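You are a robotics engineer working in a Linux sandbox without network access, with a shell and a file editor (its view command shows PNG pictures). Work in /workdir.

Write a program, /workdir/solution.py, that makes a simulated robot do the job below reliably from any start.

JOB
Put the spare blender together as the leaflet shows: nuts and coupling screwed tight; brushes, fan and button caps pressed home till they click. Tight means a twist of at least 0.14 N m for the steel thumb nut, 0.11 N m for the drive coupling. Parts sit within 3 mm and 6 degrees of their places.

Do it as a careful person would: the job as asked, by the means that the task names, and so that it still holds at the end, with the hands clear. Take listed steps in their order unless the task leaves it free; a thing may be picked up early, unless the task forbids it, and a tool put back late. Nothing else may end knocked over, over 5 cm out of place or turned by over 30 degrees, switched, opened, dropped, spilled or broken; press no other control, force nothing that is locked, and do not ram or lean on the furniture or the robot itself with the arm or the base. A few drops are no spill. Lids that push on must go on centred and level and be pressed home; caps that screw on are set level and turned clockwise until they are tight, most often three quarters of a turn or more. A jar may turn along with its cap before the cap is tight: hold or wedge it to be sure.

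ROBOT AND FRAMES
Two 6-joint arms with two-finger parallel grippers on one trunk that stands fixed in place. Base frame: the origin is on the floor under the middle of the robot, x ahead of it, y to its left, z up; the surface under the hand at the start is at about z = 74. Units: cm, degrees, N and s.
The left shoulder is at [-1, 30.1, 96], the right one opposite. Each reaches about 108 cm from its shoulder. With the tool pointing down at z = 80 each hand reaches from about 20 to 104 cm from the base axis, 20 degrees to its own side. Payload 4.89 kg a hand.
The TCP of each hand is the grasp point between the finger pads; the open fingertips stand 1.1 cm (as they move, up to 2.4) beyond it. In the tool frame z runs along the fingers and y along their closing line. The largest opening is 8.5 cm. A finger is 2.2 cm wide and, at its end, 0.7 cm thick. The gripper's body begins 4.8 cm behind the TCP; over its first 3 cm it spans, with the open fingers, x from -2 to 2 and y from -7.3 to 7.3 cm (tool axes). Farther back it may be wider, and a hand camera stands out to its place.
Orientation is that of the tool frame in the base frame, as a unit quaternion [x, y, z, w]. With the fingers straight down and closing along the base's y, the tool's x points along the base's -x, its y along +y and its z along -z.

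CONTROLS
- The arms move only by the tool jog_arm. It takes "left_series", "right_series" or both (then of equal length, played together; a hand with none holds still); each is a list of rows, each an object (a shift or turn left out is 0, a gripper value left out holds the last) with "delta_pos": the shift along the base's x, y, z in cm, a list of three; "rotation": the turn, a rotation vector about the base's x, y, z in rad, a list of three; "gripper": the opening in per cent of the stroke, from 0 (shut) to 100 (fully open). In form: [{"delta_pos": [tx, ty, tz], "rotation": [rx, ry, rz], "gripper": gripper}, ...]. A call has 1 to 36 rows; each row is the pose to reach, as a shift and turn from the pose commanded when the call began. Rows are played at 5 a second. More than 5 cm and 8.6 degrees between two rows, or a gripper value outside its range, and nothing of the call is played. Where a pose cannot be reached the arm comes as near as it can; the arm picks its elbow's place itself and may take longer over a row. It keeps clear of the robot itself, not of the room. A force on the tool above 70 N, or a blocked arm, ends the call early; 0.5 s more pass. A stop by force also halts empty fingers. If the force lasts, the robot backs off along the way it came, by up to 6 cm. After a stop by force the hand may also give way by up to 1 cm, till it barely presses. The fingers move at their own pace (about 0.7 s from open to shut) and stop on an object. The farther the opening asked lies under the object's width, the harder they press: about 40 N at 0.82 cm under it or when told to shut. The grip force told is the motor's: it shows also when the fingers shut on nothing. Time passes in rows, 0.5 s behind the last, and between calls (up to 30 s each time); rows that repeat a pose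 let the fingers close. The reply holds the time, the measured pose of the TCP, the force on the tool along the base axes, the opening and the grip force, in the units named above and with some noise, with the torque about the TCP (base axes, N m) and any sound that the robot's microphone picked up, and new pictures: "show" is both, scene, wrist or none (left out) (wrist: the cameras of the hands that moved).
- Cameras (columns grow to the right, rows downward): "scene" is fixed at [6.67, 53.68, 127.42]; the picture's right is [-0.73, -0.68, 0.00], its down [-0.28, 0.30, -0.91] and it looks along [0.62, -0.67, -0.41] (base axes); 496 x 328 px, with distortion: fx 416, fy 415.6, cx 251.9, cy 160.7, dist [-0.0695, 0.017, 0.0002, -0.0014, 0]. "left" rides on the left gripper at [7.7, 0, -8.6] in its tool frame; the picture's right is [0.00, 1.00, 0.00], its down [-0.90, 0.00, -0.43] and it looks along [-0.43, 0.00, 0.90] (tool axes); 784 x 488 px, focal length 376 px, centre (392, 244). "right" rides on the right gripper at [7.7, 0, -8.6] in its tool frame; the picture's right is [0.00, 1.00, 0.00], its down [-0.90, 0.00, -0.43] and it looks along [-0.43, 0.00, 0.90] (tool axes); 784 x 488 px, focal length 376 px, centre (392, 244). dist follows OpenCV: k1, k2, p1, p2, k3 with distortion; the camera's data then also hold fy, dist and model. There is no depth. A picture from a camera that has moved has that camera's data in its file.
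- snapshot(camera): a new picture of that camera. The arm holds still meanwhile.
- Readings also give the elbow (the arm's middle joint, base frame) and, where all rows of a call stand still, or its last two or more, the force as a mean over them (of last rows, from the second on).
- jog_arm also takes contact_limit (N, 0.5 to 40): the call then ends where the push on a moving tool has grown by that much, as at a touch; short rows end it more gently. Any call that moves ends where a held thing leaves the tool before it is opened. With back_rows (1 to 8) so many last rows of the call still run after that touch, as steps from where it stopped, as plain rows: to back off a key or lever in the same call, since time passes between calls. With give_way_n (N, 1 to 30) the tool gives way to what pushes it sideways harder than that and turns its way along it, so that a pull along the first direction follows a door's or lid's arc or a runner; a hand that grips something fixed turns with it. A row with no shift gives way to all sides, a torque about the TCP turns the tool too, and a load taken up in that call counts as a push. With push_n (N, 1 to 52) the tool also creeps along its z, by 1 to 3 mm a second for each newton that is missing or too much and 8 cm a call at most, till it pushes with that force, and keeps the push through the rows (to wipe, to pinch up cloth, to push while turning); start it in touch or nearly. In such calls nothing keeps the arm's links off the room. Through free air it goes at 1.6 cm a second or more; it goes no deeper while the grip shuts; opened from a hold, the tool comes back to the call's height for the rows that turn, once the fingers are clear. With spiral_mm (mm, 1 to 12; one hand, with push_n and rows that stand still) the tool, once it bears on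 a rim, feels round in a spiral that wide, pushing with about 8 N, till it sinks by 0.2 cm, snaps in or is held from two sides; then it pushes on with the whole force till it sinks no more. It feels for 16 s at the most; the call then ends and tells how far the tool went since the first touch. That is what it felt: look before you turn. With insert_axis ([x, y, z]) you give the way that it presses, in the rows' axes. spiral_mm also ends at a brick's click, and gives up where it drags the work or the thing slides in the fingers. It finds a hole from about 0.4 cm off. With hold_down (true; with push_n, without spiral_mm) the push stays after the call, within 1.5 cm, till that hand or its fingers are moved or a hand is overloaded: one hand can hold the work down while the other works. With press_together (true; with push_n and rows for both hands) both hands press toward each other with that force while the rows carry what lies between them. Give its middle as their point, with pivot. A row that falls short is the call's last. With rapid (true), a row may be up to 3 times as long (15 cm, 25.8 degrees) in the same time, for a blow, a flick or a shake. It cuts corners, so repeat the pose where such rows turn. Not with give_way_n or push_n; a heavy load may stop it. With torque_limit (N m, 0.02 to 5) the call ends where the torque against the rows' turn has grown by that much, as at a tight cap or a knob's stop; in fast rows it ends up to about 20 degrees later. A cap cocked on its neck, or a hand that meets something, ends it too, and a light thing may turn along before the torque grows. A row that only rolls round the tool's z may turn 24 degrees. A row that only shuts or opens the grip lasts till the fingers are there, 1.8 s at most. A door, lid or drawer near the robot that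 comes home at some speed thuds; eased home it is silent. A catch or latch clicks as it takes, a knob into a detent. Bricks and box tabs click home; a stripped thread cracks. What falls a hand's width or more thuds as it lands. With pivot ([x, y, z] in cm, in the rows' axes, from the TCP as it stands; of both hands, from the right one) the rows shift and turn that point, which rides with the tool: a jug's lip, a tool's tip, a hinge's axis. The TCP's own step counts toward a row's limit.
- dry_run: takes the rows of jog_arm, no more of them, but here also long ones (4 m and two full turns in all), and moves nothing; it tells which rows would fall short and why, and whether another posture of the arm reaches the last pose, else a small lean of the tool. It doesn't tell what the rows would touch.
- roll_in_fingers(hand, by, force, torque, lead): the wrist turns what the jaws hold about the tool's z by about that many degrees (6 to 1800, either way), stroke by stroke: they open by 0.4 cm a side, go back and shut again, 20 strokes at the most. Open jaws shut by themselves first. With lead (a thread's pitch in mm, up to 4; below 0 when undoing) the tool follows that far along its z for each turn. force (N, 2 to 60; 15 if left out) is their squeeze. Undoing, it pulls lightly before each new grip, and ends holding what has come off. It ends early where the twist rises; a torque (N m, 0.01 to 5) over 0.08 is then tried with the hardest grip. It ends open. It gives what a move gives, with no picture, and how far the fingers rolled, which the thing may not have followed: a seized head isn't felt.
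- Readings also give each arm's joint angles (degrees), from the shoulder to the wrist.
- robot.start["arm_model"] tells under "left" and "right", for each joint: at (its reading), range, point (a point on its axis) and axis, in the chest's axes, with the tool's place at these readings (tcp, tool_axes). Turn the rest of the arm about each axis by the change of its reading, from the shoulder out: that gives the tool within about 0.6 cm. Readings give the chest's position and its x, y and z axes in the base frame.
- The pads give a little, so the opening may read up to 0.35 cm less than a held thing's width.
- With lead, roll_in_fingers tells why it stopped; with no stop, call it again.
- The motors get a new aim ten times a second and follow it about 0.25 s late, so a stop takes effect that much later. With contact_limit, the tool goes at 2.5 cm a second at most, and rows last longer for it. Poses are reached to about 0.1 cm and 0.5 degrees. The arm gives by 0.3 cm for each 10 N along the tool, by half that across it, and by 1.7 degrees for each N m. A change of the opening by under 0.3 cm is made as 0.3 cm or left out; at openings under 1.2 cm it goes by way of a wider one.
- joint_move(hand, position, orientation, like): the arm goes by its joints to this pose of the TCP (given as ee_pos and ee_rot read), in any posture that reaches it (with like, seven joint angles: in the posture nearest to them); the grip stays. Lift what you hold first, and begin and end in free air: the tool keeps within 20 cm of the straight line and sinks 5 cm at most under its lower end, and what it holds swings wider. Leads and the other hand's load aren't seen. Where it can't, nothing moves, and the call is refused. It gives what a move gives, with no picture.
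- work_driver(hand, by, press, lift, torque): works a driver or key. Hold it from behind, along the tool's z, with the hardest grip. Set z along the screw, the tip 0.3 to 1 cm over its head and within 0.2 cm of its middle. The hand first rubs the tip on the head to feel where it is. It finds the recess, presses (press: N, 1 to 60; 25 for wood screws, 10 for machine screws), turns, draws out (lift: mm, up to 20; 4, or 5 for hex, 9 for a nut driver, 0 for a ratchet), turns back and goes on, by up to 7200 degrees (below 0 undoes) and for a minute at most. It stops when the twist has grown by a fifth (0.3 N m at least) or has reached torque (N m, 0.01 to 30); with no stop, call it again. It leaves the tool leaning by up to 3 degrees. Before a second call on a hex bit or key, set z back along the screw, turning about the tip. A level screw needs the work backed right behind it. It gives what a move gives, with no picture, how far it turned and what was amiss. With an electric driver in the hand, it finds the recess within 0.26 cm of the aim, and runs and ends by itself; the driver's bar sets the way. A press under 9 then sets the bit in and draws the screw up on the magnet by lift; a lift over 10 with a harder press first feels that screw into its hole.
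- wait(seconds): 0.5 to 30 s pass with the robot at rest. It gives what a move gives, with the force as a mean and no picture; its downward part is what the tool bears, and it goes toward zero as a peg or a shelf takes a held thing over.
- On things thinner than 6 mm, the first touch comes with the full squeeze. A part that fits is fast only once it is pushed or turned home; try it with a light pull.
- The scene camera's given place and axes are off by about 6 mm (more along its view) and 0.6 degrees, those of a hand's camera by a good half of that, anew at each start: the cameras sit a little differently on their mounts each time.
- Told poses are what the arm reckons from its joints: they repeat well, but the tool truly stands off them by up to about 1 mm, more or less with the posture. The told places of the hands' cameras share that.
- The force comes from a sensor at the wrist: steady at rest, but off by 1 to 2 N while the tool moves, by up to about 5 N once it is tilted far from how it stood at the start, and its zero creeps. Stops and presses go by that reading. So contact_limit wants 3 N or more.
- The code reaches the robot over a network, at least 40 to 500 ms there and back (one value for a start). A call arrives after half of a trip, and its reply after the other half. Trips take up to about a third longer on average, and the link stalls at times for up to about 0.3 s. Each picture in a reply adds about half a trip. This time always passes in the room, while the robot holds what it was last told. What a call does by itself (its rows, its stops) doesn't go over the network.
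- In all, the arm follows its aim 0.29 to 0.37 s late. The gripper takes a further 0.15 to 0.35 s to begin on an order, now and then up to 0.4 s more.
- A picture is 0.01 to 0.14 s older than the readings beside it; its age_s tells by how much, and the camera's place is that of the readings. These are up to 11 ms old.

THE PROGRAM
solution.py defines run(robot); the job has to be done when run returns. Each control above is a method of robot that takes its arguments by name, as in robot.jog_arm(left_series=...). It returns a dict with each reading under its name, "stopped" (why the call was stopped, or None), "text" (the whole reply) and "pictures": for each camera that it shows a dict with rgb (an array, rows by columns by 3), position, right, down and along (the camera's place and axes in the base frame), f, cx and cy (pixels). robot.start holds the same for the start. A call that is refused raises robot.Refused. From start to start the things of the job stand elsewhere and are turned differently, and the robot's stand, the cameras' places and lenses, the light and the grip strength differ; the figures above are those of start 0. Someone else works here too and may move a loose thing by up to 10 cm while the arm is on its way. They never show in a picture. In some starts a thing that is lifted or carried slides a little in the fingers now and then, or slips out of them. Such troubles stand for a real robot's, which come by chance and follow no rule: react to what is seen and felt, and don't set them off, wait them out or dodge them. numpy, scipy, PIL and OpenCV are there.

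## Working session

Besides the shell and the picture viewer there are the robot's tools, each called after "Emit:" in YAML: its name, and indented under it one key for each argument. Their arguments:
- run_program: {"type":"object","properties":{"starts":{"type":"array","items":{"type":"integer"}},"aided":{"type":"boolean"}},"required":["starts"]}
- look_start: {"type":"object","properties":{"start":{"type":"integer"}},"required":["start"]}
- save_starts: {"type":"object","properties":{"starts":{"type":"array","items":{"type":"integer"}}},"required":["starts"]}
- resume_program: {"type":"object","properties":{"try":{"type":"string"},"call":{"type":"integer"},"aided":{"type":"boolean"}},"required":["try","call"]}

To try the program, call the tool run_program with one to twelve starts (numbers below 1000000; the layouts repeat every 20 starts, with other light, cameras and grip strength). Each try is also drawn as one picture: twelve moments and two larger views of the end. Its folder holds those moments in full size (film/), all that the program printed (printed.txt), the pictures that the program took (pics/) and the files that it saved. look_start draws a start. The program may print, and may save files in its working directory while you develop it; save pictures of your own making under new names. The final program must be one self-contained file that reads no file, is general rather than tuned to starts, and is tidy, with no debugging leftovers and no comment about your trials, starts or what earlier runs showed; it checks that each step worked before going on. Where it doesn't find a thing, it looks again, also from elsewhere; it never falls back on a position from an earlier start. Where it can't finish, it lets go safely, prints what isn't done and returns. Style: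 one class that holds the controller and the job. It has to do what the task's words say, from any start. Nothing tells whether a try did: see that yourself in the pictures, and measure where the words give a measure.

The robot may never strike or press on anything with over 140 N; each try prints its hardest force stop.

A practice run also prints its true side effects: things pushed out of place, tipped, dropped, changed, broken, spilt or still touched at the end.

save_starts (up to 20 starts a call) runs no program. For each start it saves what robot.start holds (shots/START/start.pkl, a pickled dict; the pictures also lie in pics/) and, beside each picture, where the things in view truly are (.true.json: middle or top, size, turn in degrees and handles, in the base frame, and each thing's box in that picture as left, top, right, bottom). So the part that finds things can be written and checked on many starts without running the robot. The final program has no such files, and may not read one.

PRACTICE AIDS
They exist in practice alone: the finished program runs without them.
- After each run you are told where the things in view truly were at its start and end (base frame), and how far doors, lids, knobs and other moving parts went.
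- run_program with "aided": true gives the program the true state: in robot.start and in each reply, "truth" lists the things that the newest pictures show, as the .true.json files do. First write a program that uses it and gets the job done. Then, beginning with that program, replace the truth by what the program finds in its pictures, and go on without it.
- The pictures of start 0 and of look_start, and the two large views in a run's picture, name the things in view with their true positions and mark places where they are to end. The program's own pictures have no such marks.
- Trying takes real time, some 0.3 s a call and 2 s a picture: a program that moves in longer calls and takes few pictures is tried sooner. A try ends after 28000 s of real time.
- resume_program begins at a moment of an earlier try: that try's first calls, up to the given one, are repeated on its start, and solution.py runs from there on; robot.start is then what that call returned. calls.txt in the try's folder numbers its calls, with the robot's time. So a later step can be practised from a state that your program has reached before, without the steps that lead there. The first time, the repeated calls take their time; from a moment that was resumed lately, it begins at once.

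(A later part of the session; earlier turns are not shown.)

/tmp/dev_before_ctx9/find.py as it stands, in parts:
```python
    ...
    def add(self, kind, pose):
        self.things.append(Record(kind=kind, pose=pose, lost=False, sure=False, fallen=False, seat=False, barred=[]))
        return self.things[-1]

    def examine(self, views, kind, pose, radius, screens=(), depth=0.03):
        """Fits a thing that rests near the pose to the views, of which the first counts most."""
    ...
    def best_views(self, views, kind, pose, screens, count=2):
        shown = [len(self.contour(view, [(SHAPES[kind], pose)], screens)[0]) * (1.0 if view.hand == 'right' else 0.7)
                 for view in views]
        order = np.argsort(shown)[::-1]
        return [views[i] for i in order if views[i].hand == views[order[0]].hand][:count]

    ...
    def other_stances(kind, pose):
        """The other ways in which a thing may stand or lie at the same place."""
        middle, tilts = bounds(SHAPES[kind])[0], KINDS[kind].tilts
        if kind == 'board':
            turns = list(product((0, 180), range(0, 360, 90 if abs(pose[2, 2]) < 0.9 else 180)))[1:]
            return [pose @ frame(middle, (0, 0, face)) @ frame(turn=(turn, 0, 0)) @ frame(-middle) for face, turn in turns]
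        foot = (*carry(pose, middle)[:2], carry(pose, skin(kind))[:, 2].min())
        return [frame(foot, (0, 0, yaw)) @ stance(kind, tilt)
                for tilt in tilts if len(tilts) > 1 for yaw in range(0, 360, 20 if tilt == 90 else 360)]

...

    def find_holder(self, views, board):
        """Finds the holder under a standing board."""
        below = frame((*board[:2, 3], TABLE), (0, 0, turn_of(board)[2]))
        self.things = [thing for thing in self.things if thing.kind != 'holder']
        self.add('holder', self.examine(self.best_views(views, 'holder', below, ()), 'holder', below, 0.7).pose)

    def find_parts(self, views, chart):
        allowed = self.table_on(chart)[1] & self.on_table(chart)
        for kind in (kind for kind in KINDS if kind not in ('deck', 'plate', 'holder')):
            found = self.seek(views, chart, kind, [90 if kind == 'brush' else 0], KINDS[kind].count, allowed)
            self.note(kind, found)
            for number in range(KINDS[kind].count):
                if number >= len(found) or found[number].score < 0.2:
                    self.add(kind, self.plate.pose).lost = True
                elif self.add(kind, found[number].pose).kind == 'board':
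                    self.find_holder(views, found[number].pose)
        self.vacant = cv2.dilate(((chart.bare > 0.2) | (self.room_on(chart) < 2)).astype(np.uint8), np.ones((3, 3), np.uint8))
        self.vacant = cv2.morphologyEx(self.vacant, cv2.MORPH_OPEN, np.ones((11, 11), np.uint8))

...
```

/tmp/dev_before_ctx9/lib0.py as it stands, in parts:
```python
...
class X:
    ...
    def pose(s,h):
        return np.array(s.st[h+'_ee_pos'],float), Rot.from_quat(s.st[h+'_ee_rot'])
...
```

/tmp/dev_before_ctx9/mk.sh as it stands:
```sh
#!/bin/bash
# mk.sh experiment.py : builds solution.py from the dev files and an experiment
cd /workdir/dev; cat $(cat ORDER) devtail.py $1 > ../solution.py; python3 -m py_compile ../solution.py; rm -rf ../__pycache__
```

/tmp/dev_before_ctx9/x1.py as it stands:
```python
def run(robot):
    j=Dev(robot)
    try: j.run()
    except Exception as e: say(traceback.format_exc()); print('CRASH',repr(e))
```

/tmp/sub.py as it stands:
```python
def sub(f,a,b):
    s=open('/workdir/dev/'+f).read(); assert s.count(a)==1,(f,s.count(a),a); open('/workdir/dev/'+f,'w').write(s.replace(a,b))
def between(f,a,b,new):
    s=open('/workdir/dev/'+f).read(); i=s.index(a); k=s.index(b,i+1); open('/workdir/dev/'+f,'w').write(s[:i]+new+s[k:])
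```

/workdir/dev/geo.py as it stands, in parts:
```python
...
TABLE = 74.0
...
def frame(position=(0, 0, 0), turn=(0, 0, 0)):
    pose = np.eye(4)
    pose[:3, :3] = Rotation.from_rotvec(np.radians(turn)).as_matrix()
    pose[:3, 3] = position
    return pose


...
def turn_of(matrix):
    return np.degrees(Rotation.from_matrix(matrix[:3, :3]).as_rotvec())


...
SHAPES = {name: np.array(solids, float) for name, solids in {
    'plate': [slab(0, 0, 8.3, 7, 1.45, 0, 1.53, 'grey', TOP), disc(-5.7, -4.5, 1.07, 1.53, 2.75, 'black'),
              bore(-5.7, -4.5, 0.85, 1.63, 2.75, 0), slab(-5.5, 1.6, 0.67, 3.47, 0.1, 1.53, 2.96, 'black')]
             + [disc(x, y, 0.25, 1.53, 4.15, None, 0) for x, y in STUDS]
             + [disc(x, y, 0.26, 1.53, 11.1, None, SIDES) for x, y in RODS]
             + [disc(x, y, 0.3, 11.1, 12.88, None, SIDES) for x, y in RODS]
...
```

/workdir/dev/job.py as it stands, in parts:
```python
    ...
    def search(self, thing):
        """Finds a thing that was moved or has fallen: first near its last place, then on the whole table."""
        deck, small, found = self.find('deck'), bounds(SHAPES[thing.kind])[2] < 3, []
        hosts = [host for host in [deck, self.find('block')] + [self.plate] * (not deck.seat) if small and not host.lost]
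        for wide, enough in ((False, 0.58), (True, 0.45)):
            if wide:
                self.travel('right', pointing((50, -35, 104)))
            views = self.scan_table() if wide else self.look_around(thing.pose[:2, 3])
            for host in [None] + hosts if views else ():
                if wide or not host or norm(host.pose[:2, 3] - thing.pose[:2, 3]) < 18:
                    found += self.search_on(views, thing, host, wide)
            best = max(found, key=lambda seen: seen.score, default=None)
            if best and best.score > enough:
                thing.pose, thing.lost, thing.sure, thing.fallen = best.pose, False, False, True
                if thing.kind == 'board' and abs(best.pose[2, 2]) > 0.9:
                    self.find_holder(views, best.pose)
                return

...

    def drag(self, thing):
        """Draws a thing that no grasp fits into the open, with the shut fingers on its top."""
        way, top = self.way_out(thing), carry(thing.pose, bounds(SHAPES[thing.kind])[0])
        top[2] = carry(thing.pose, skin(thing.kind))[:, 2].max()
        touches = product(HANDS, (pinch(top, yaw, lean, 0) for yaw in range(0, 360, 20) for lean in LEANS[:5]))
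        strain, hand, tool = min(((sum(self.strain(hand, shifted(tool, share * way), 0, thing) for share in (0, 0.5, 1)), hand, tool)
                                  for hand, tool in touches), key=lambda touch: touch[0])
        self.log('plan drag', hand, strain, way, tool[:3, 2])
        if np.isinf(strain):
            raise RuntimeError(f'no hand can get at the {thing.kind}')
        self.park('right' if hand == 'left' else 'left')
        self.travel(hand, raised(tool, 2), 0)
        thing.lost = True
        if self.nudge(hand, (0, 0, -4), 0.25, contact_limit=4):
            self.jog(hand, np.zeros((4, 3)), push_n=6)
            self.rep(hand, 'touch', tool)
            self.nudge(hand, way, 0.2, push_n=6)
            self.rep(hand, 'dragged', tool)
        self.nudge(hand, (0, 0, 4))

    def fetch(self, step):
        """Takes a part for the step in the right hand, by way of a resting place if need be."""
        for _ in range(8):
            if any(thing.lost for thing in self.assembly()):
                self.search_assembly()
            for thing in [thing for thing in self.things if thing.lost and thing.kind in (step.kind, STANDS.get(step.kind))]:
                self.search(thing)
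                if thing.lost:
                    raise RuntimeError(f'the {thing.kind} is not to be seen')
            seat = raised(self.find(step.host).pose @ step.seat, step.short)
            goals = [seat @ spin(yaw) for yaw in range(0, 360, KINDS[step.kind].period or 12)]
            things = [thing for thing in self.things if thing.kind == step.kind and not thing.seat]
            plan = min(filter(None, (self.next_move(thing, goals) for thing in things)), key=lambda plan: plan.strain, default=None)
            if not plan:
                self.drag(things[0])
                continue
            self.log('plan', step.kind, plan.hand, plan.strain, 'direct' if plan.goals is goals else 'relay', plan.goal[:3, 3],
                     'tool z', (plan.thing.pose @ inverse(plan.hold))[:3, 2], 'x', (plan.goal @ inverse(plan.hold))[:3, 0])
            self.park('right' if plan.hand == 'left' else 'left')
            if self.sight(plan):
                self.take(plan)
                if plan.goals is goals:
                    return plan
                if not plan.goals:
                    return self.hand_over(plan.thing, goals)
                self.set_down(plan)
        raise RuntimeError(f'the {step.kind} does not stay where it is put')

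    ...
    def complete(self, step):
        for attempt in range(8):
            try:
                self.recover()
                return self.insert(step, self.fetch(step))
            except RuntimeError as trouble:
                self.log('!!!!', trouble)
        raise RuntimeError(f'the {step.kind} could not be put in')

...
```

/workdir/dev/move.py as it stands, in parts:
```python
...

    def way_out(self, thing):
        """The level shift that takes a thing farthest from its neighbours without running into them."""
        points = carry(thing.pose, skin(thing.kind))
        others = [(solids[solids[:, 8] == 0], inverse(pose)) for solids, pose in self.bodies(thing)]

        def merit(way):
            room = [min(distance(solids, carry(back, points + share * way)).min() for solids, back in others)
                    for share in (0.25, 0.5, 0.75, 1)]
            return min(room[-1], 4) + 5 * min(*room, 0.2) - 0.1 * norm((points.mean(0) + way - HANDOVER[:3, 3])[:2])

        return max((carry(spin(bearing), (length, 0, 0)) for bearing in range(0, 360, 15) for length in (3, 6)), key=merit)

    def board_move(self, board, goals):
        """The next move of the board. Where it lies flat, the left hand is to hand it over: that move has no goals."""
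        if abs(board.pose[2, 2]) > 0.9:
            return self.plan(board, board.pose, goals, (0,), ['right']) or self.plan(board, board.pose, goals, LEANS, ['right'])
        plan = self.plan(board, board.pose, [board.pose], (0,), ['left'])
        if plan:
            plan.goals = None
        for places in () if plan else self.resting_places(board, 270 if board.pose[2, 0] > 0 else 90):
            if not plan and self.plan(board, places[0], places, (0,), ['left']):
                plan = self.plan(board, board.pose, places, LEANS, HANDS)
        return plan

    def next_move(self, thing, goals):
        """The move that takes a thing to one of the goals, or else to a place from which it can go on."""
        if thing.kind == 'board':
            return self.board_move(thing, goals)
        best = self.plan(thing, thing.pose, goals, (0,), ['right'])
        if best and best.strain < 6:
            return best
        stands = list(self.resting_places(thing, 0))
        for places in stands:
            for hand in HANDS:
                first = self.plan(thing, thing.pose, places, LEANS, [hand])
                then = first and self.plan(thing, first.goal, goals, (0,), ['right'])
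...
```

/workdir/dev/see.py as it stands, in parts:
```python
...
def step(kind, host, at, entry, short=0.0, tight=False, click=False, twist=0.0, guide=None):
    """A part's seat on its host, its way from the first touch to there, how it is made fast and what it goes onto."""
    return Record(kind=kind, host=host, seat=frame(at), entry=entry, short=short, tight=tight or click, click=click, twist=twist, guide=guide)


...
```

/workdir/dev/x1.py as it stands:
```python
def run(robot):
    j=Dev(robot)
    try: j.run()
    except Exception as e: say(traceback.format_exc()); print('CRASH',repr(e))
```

```bash
cd /workdir && sed -n 228,275p dev/job.py; cat /tmp/sub.py; cat dev/off.py; cat /tmp/fall.py; cat dev/sm.py
```

```text
            raise RuntimeError(f'the {self.load.thing.kind} is not in the fingers')

    def measure_hold(self, view, doubt, starts=((0, 0),)):
        """How the thing sits in the fingers, by the best of fits that begin so far aside and down; and their match."""
        tool, solids = self.tool(self.load.hand), SHAPES[self.load.thing.kind]
        view, screens = Record(**{**vars(view), 'held': []}), self.bodies(self.load.thing)
        grip = tool @ frame((0, 0, 1.8))
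        body = [(solids, inverse(grip) @ tool @ self.load.hold)]
        axes = np.c_[np.cross(tool[:3, 1], (0, 0, 1)), tool[:3, 1], (0, 0, 1)]
        fits = [self.fit([view], body, shifted(grip, axes @ (aside, 0, -down)), doubt, screens, (5, 4, 3, 2, 1.5), axes)
                for aside, down in starts]
        found = max(fits, key=lambda seen: seen.match + 0.2 * min(seen.pose[2, 3] - grip[2, 3], 0))
        change = inverse(grip) @ found.pose
        self.log('held', len(starts), self.load.thing.kind, change[:3, 3], turn_of(change), 'match', found.match, found.count)
        self.show('held%d' % len(starts), view, [(solids, found.pose @ body[0][1])])
        return inverse(tool) @ found.pose @ body[0][1], found.match

    def measure_slide(self, view):
        doubt = (0.3, 0.05, 0.5, 1, 4, 2) if self.load.broad else (0.005, 0.01, 0.5, 0.1, 0.1, 0.1)
        return self.measure_hold(view, doubt, [(0, down) for down in (0, 0.25, 0.5, 0.75)])

    def check_hold(self, view):
        """Takes into account how the thing has slid in the fingers since it was gripped; tells whether it still sits well."""
        self.check_grip()
        load, (looks, match), astray = self.load, self.measure_slide(view), False
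        if not load.broad:
            starts = list(product((-1, -0.5, 0.5, 1), (-0.4, 0.1, 0.7)))
            aside, better = self.measure_hold(view, (0.3, 0.01, 0.3, 0.1, 0.1, 0.1), starts)
            if better > match + 0.24:
                looks, astray = aside, True
        slide = looks @ inverse(load.looks)
        if load.broad or norm(slide[:3, 3]) > 0.15:
            self.log('SLID' if norm(carry(slide, (0, 0, 1.8)) - (0, 0, 1.8)) > 0.15 or norm(turn_of(slide)) > 0.7 else 'slid', carry(slide, (0, 0, 1.8)) - (0, 0, 1.8), turn_of(slide), astray)
            load.hold, load.looks = slide @ load.hold, looks
        return load.broad or not astray and norm(slide[:3, 3]) < 0.4

    def assembly(self):
        return [thing for thing in self.things if thing.seat]

    def locate(self, views, host):
        """Finds the host in the views, with all that is put together on the plate if it belongs there."""
        group = self.assembly() if host.seat else [host]
        screens = [(SHAPES[thing.kind], thing.pose) for thing in self.things
                   if not thing.lost and not any(thing is other for other in group + [self.load and self.load.thing])]
        bodies = [(SHAPES[thing.kind], inverse(host.pose) @ thing.pose) for thing in group]
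        found = self.fit(views, bodies, self.sweep(views[0], bodies, host.pose, 0.6, screens=screens), (0.5, 0.5, 0.15, 0.1, 0.1, 3), screens)
        if found.match < 0.35:
            host.lost = True
def sub(f,a,b):
    s=open('/workdir/dev/'+f).read(); assert s.count(a)==1,(f,s.count(a),a); open('/workdir/dev/'+f,'w').write(s.replace(a,b))
def between(f,a,b,new):
    s=open('/workdir/dev/'+f).read(); i=s.index(a); k=s.index(b,i+1); open('/workdir/dev/'+f,'w').write(s[:i]+new+s[k:])
import pickle,sys,time,os
open('/tmp/all_%d.py'%os.getpid(),'w').write(''.join(open('/workdir/dev/'+f).read() for f in open('/workdir/dev/ORDER').read().split()))
exec(compile(open('/tmp/all_%d.py'%os.getpid()).read(),'/tmp/all_%d.py'%os.getpid(),'exec'))
np.set_printoptions(precision=2, suppress=True, linewidth=200)
def load(s,J=None):
    j=(J or Job)(Record(start={})); vs=[]; truth={}
    for d in pickle.load(open(f'/workdir/data/sv_{s}.pkl','rb')):
        p=dict(d['pic']); p['rgb']=cv2.imdecode(p['rgb'],1)
        vs.append(j.view_of(p,d['hand'],d['tool'],d['width']))
        for t in d['truth'] or []:
            truth[(t['name'],round(t['centre'][0]),round(t['centre'][1]))]=t
    for h in HANDS:
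        sh=shade_of(np.vstack([v.mixed[::4,::4][v.clear[::4,::4]>0] for v in vs if v.hand==h]))
        j.wood[h]=np.median(sh[(sh[:,2]>0.2)&(sh[:,1]>0.08)],0)
    return j,vs,list(truth.values())
def save(name,rgb): cv2.imwrite('/workdir/view/'+name,np.ascontiguousarray(rgb[:,:,::-1].clip(0,255).astype('u1')))
NAMES={'rubber mount':'mount','blender motor':'motor','circuit board':'board','capacitor':'capacitor','blender housing':'housing','blender deck':'deck','shaft seal':'seal','carbon brush':'brush','cooling fan':'fan','steel thumb nut':'nut','drive coupling':'coupling',**{c+' button cap':c for c in BUTTONS}}
exec(open('/workdir/dev/pfit.py').read())
I4=np.eye(4)
def old(j,name):
    d=pickle.load(open(f'/workdir/runs/005_start2/{name}.pkl','rb')); p=d['pic']
    cam=frame(p['position']); cam[:3,:3]=np.c_[p['right'],p['down'],p['along']]
    m=frame((7.7,0,-8.6)); m[:3,:3]=np.c_[[0,1,0],[-.9,0,-.43],[-.43,0,.9]]
    return j.view_of(p,'right',cam@inverse(m),8.5)
import json,glob
MOUNT=frame((7.7,0,-8.6)); MOUNT[:3,:3]=Rotation.from_matrix(np.c_[[0,1,0],[-.902,0,-.432],[-.432,0,.902]]).as_matrix()
def ck(path):
    j=Job(Record(start={})); j.__dict__.update(pickle.load(open(glob.glob('/workdir/runs/'+path)[0],'rb'))); return j
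def pics(run): return sorted(glob.glob(f'/workdir/runs/{run}_*/pics/*_right.png'),key=lambda f:int(f.split('/')[-1].split('_')[0]))
def pic(j,f,width=3):
    p=json.load(open(f[:-3]+'json')); p['rgb']=cv2.imread(f)[:,:,::-1]
    cam=frame(p['position']); cam[:3,:3]=np.c_[p['right'],p['down'],p['along']]
    return j.view_of(p,'right',cam@inverse(MOUNT),width)
def ck(path):
    j=Job(Record(start={})); j.__dict__.update(pickle.load(open(glob.glob('/workdir/runs/'+path)[0],'rb'))); return j
def vw(j,run,n):
    """view taken by call n of a run folder"""
    d=glob.glob('/workdir/runs/'+run)[0]; ns=sorted(int(f.split('_')[-1][:-4]) for f in glob.glob(d+'/v_*.pkl'))
    fs=sorted([f for f in glob.glob(d+'/pics/*.png') if not f.split('/')[-1].startswith('000')],key=lambda f:int(f.split('/')[-1].split('_')[0]))
    f=fs[ns.index(n)-len(ns)]; i=pickle.load(open(d+'/v_%03d.pkl'%n,'rb'))
    p=json.load(open(f[:-3]+'json')); p['rgb']=cv2.imread(f)[:,:,::-1]
    v=j.view_of(p,i['hand'],i['tool'],i['width']); assert norm(v.told-i['told'])<.05; v.held=i['held']; v.tool=i['tool']; v.truth=i['truth']; return v

_ck=ck
def ck(path):
    j=_ck(path)
    for t in j.things: t.barred=getattr(t,'barred',[]); t.fallen=getattr(t,'fallen',False)
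    return j
exec(open('/workdir/dev/off.py').read())
import re
Job.log=lambda s,*a: None
def state(d):
    L=open(d+'/log.txt').read(); c=int(re.search(r'== checkpoint (\d+)[^\n]*\n#### step 9',L).group(1))
    j=ck(d.split('/')[-1]+'/ck_%d.pkl'%c); return j
def falls(j,rng):
    h=j.find('holder').pose; b=j.find('board')
    h=frame(h[:3,3],(0,0,np.degrees(np.arctan2(b.pose[1,0],b.pose[0,0]))))
    out=[]
    for name,side in (('front',-1),('back',1)):
        for k in range(4):
            over=rng.uniform(0.4,1.6); a=np.degrees(np.arctan2(1.3,5.5-over))
            p=h@frame((side*(2-over),rng.uniform(-2,2),1.3+.1+over*np.tan(np.radians(a))),(0,0,rng.uniform(-12,12)))@frame(turn=(0,side*(90+a),0))
            out.append((name,p))
    for k in range(4):
        for _ in range(50):
            c=h[:2,3]+(rng.uniform(-14,1),rng.uniform(-9,9))
            p=frame((*c,74.87),(0,0,rng.uniform(0,360)))@frame(turn=(0,270,0))@frame(turn=(0,0,-14.8))@frame((0,0,-2.75))
            if j.room_at(c[None],b)[0]>3.8 and all(distance(s[:1],carry(inverse(q),np.r_[c,74.5]))>0 for s,q in j.bodies(b)): out.append(('flat',p)); break
    return out
if __name__=='__main__':
  rng=np.random.default_rng(0); tot={}
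  for d in sorted(glob.glob('/workdir/runs/02[13]_*'))[int(sys.argv[1])::2]:
    try: j=state(d)
    except Exception as e: print(d,e); continue
    b=j.find('board'); row=[]; t0=time.time()
    seat=j.plate.pose@STEPS[9].seat
    for name,p in falls(j,rng):
        b.pose=p; pl=j.board_move(b,[seat]); row.append(name[:2]+':'+('-' if not pl else pl.hand[0]+('H' if not pl.goals else 'r')+'%.0f'%pl.strain))
        tot.setdefault(name,[]).append(bool(pl))
    print(d[-7:],row,'%.0fs'%(time.time()-t0),flush=True)
  print({k:(sum(v),len(v)) for k,v in tot.items()})
# sm.py RUN [all]: short summary of a run's logs
import sys,glob,re
for d in sorted(glob.glob('/workdir/runs/%s_*'%sys.argv[1])):
    L=open(d+'/log.txt').read().split('\n'); print('=====',d.split('/')[-1],[l for l in L if l.startswith('== check')][-1:])
    step=''; shown=False
    for l in L:
        if l.startswith('####'): step=l[10:]; shown=False; continue
        hit=l.startswith(('!!!!','SLID','NOT','search','   spiral','   LOST','NOTE')) or 'Error' in l or 'thud' in l or 'crack' in l or 'left the tool' in l or ('stopped' in l and not re.search('touch|twist at the wrist|it sank|snapped',l))
        if l.startswith('placed'):
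            v=re.findall(r'-?\d+\.\d*',l); hit=abs(float(v[2]))>.2 or max(map(float,v[6:9]))<.45
        if l.startswith('group'): hit=float(re.search(r'match (\S+)',l).group(1))<.55
        if l.startswith('tip'): hit=float(re.search(r'match (\S+)',l).group(1))<.4
        if l.startswith('plan'): hit=float(l.split()[3])>12 or 'left' in l
        if hit: print('[%s]'%step,re.sub(r' +',' ',l.replace('np.float64','').replace('array',''))[:190])
```

```bash
cd /workdir && cp -r dev /tmp/dev_before_ctx10 && cat > /tmp/ed.py <<'EOF'
exec(open('/tmp/sub.py').read())
between('job.py','    def drag(self, thing):','    def fetch(self, step):','')
between('move.py','    def way_out(self, thing):','    def board_move(self','')
sub('job.py','''                self.drag(things[0])
                continue
''','''                things[0].lost = True
                raise RuntimeError(f'no hand can get at the {step.kind}')
''')
sub('find.py','''            turns = list(product((0, 180), range(0, 360, 90 if abs(pose[2, 2]) < 0.9 else 180)))[1:]
''','''            stride = 90 if abs(pose[2, 2]) < 0.9 else 180 if pose[2, 3] > TABLE + 10 else 360
            turns = list(product((0, 180), range(0, 360, stride)))[1:]
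''')
between('find.py','    def find_holder(self','    def find_parts(','''    def find_holder(self, views, board):
        """Finds the holder: under the board if that stands, else near its last place."""
        known = [thing for thing in self.things if thing.kind == 'holder']
        standing = board.pose[2, 2] > 0.9
        guess = frame((*board.pose[:2, 3], TABLE), (0, 0, turn_of(board.pose)[2])) if standing or not known else known[0].pose
        screens = [] if standing else [(SHAPES['board'], board.pose)]
        seen = self.examine(self.best_views(views, 'holder', guess, screens), 'holder', guess, 0.7 if standing else 2, screens)
        if standing or seen.match > 0.45:
            self.things = [thing for thing in self.things if thing.kind != 'holder']
            self.add('holder', seen.pose)

''')
sub('find.py','''                    self.find_holder(views, found[number].pose)''','''                    self.find_holder(views, self.things[-1])''')
sub('job.py','''                if thing.kind == 'board' and abs(best.pose[2, 2]) > 0.9:
                    self.find_holder(views, best.pose)''','''                if thing.kind == 'board':
                    self.find_holder(views, thing)''')
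sub('job.py','for attempt in range(8):','for attempt in range(10):')
EOF
python3 /tmp/ed.py; cat /tmp/sv.py; grep -n "find('holder')\|STANDS\[" dev/job.py dev/move.py dev/find.py
```

```text
exec(open('/workdir/dev/off.py').read())
import sys
Job.log=lambda s,*a: None
out=[]
def note(s,kind,found): out.append((kind,[round(float(f.score),2) for f in found[:KINDS[kind].count+1]]))
Job.note=note
for s in map(int,sys.argv[1:]):
    t0=time.time(); j,vs,truth=load(s); out.clear()
    ch=j.chart(vs,*AREA)
    bare,table=j.table_on(ch); j.things=[]
    sc=[]
    for kind in ('deck','plate'):
        f=j.seek(vs,ch,kind,[0],1,table); sc.append([round(float(x.score),2) for x in f[:2]]); j.plate=j.add(kind,f[0].pose)
    j.find_bounds(ch,bare); j.find_parts(vs,ch)
    err=[]
    for t in truth:
        k=NAMES.get(t['name'])
        if k:
            d=min((norm(carry(x.pose,bounds(SHAPES[k])[0])[:2]-t['centre'][:2]) for x in j.things if x.kind==k),default=99)
            if d>.6: err.append((k,round(d,1)))
    low=min((v[KINDS[k].count-1] if len(v)>=KINDS[k].count else 0,k) for k,v in out)
    mar=min(((v[KINDS[k].count-1]-v[KINDS[k].count]).__round__(2),k) for k,v in out if len(v)>KINDS[k].count)
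    print(s,len(j.things),'deck/plate',sc,'err',err,'low',low,'margin',mar,'%.0fs'%(time.time()-t0),flush=True)
dev/job.py:389:            goal = plan.goal = self.aim(plan, self.find(STANDS[thing.kind]), 0.7)
dev/move.py:225:            stand = self.find(STANDS[thing.kind])
```

```bash
cd /workdir && cat > /tmp/ed.py <<'EOF'
exec(open('/tmp/sub.py').read())
sub('find.py',"        if standing or seen.match > 0.45:","        if standing or not known or seen.match > 0.45:")
EOF
python3 /tmp/ed.py; (python3 /tmp/sv.py 0 1 2 3 4 5 6 7 8 9 > /tmp/a.txt &  python3 /tmp/sv.py 10 11 12 13 14 15 16 17 18 19 > /tmp/b.txt; wait); cat /tmp/a.txt /tmp/b.txt; dev/mk.sh x1.py
```

```text
0 23 deck/plate [[0.73, 0.36], [0.6, 0.17]] err [('board', np.float64(0.6)), ('brush', np.float64(0.7)), ('nut', np.float64(0.8))] low (0.37, 'brush') margin (0.1, 'brush') 13s
1 23 deck/plate [[0.75, 0.34], [0.62, 0.2]] err [('board', np.float64(0.8))] low (0.43, 'brush') margin (0.15, 'brush') 12s
2 23 deck/plate [[0.73, 0.34], [0.56, 0.14]] err [('mount', np.float64(0.7)), ('mount', np.float64(0.7)), ('mount', np.float64(0.8)), ('mount', np.float64(0.7)), ('capacitor', np.float64(0.7)), ('housing', np.float64(0.6)), ('seal', np.float64(0.6)), ('brush', np.float64(0.6)), ('brush', np.float64(0.7)), ('green', np.float64(0.6))] low (0.4, 'brush') margin (0.13, 'block') 11s
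3 23 deck/plate [[0.76, 0.33], [0.59, 0.19]] err [('board', np.float64(0.8))] low (0.47, 'brush') margin (0.16, 'brush') 11s
4 23 deck/plate [[0.74, 0.3], [0.53, 0.18]] err [] low (0.43, 'brush') margin (0.12, 'brush') 11s
5 23 deck/plate [[0.69, 0.3], [0.5, 0.2]] err [('board', np.float64(1.0)), ('deck', np.float64(0.7)), ('nut', np.float64(0.9)), ('nut', np.float64(0.9))] low (0.41, 'brush') margin (0.08, 'brush') 11s
6 23 deck/plate [[0.78, 0.32], [0.57, 0.18]] err [] low (0.48, 'brush') margin (0.18, 'nut') 11s
7 23 deck/plate [[0.77, 0.33], [0.59, 0.21]] err [('board', np.float64(0.6))] low (0.41, 'brush') margin (0.12, 'brush') 12s
8 23 deck/plate [[0.77, 0.32], [0.59, 0.17]] err [('board', np.float64(0.7))] low (0.47, 'brush') margin (0.13, 'brush') 11s
9 23 deck/plate [[0.73, 0.34], [0.58, 0.2]] err [('mount', np.float64(0.7)), ('mount', np.float64(0.7)), ('mount', np.float64(0.8)), ('mount', np.float64(0.8)), ('motor', np.float64(0.6)), ('board', np.float64(1.3)), ('capacitor', np.float64(0.7)), ('housing', np.float64(0.8)), ('deck', np.float64(0.7)), ('seal', np.float64(0.8)), ('brush', np.float64(0.7)), ('brush', np.float64(0.8)), ('fan', np.float64(0.7)), ('nut', np.float64(0.6)), ('nut', np.float64(0.7)), ('coupling', np.float64(0.8))] low (0.43, 'motor') margin (0.18, 'brush') 12s
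10 23 deck/plate [[0.76, 0.33], [0.6, 0.23]] err [('board', np.float64(0.8))] low (0.47, 'brush') margin (0.17, 'brush') 13s
11 23 deck/plate [[0.75, 0.3], [0.53, 0.21]] err [('mount', np.float64(0.7)), ('mount', np.float64(0.6)), ('mount', np.float64(0.7)), ('mount', np.float64(0.8)), ('board', np.float64(1.1)), ('housing', np.float64(0.7)), ('seal', np.float64(0.7)), ('brush', np.float64(0.7)), ('nut', np.float64(0.7))] low (0.42, 'brush') margin (0.16, 'brush') 12s
12 23 deck/plate [[0.77, 0.32], [0.59, 0.19]] err [] low (0.47, 'brush') margin (0.15, 'brush') 12s
13 23 deck/plate [[0.7, 0.42], [0.55, 0.2]] err [('mount', np.float64(0.7)), ('mount', np.float64(0.6)), ('capacitor', np.float64(0.8)), ('brush', np.float64(0.7)), ('nut', np.float64(0.8)), ('coupling', np.float64(0.6))] low (0.39, 'brush') margin (0.16, 'nut') 11s
14 23 deck/plate [[0.74, 0.28], [0.5, 0.12]] err [('board', np.float64(0.8))] low (0.44, 'brush') margin (0.13, 'brush') 11s
15 23 deck/plate [[0.75, 0.32], [0.58, 0.21]] err [('board', np.float64(0.7))] low (0.45, 'brush') margin (0.14, 'brush') 12s
16 23 deck/plate [[0.66, 0.31], [0.53, 0.18]] err [('mount', np.float64(0.8)), ('mount', np.float64(0.8)), ('mount', np.float64(0.8)), ('seal', np.float64(1.0)), ('brush', np.float64(0.6)), ('brush', np.float64(0.7)), ('fan', np.float64(0.8)), ('coupling', np.float64(0.7))] low (0.35, 'brush') margin (0.1, 'block') 12s
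17 23 deck/plate [[0.69, 0.34], [0.58, 0.24]] err [] low (0.36, 'brush') margin (0.07, 'brush') 12s
18 23 deck/plate [[0.77, 0.32], [0.58, 0.19]] err [('board', np.float64(0.9))] low (0.49, 'brush') margin (0.24, 'block') 12s
19 23 deck/plate [[0.74, 0.32], [0.56, 0.2]] err [('board', np.float64(0.7))] low (0.46, 'brush') margin (0.21, 'block') 12s
```

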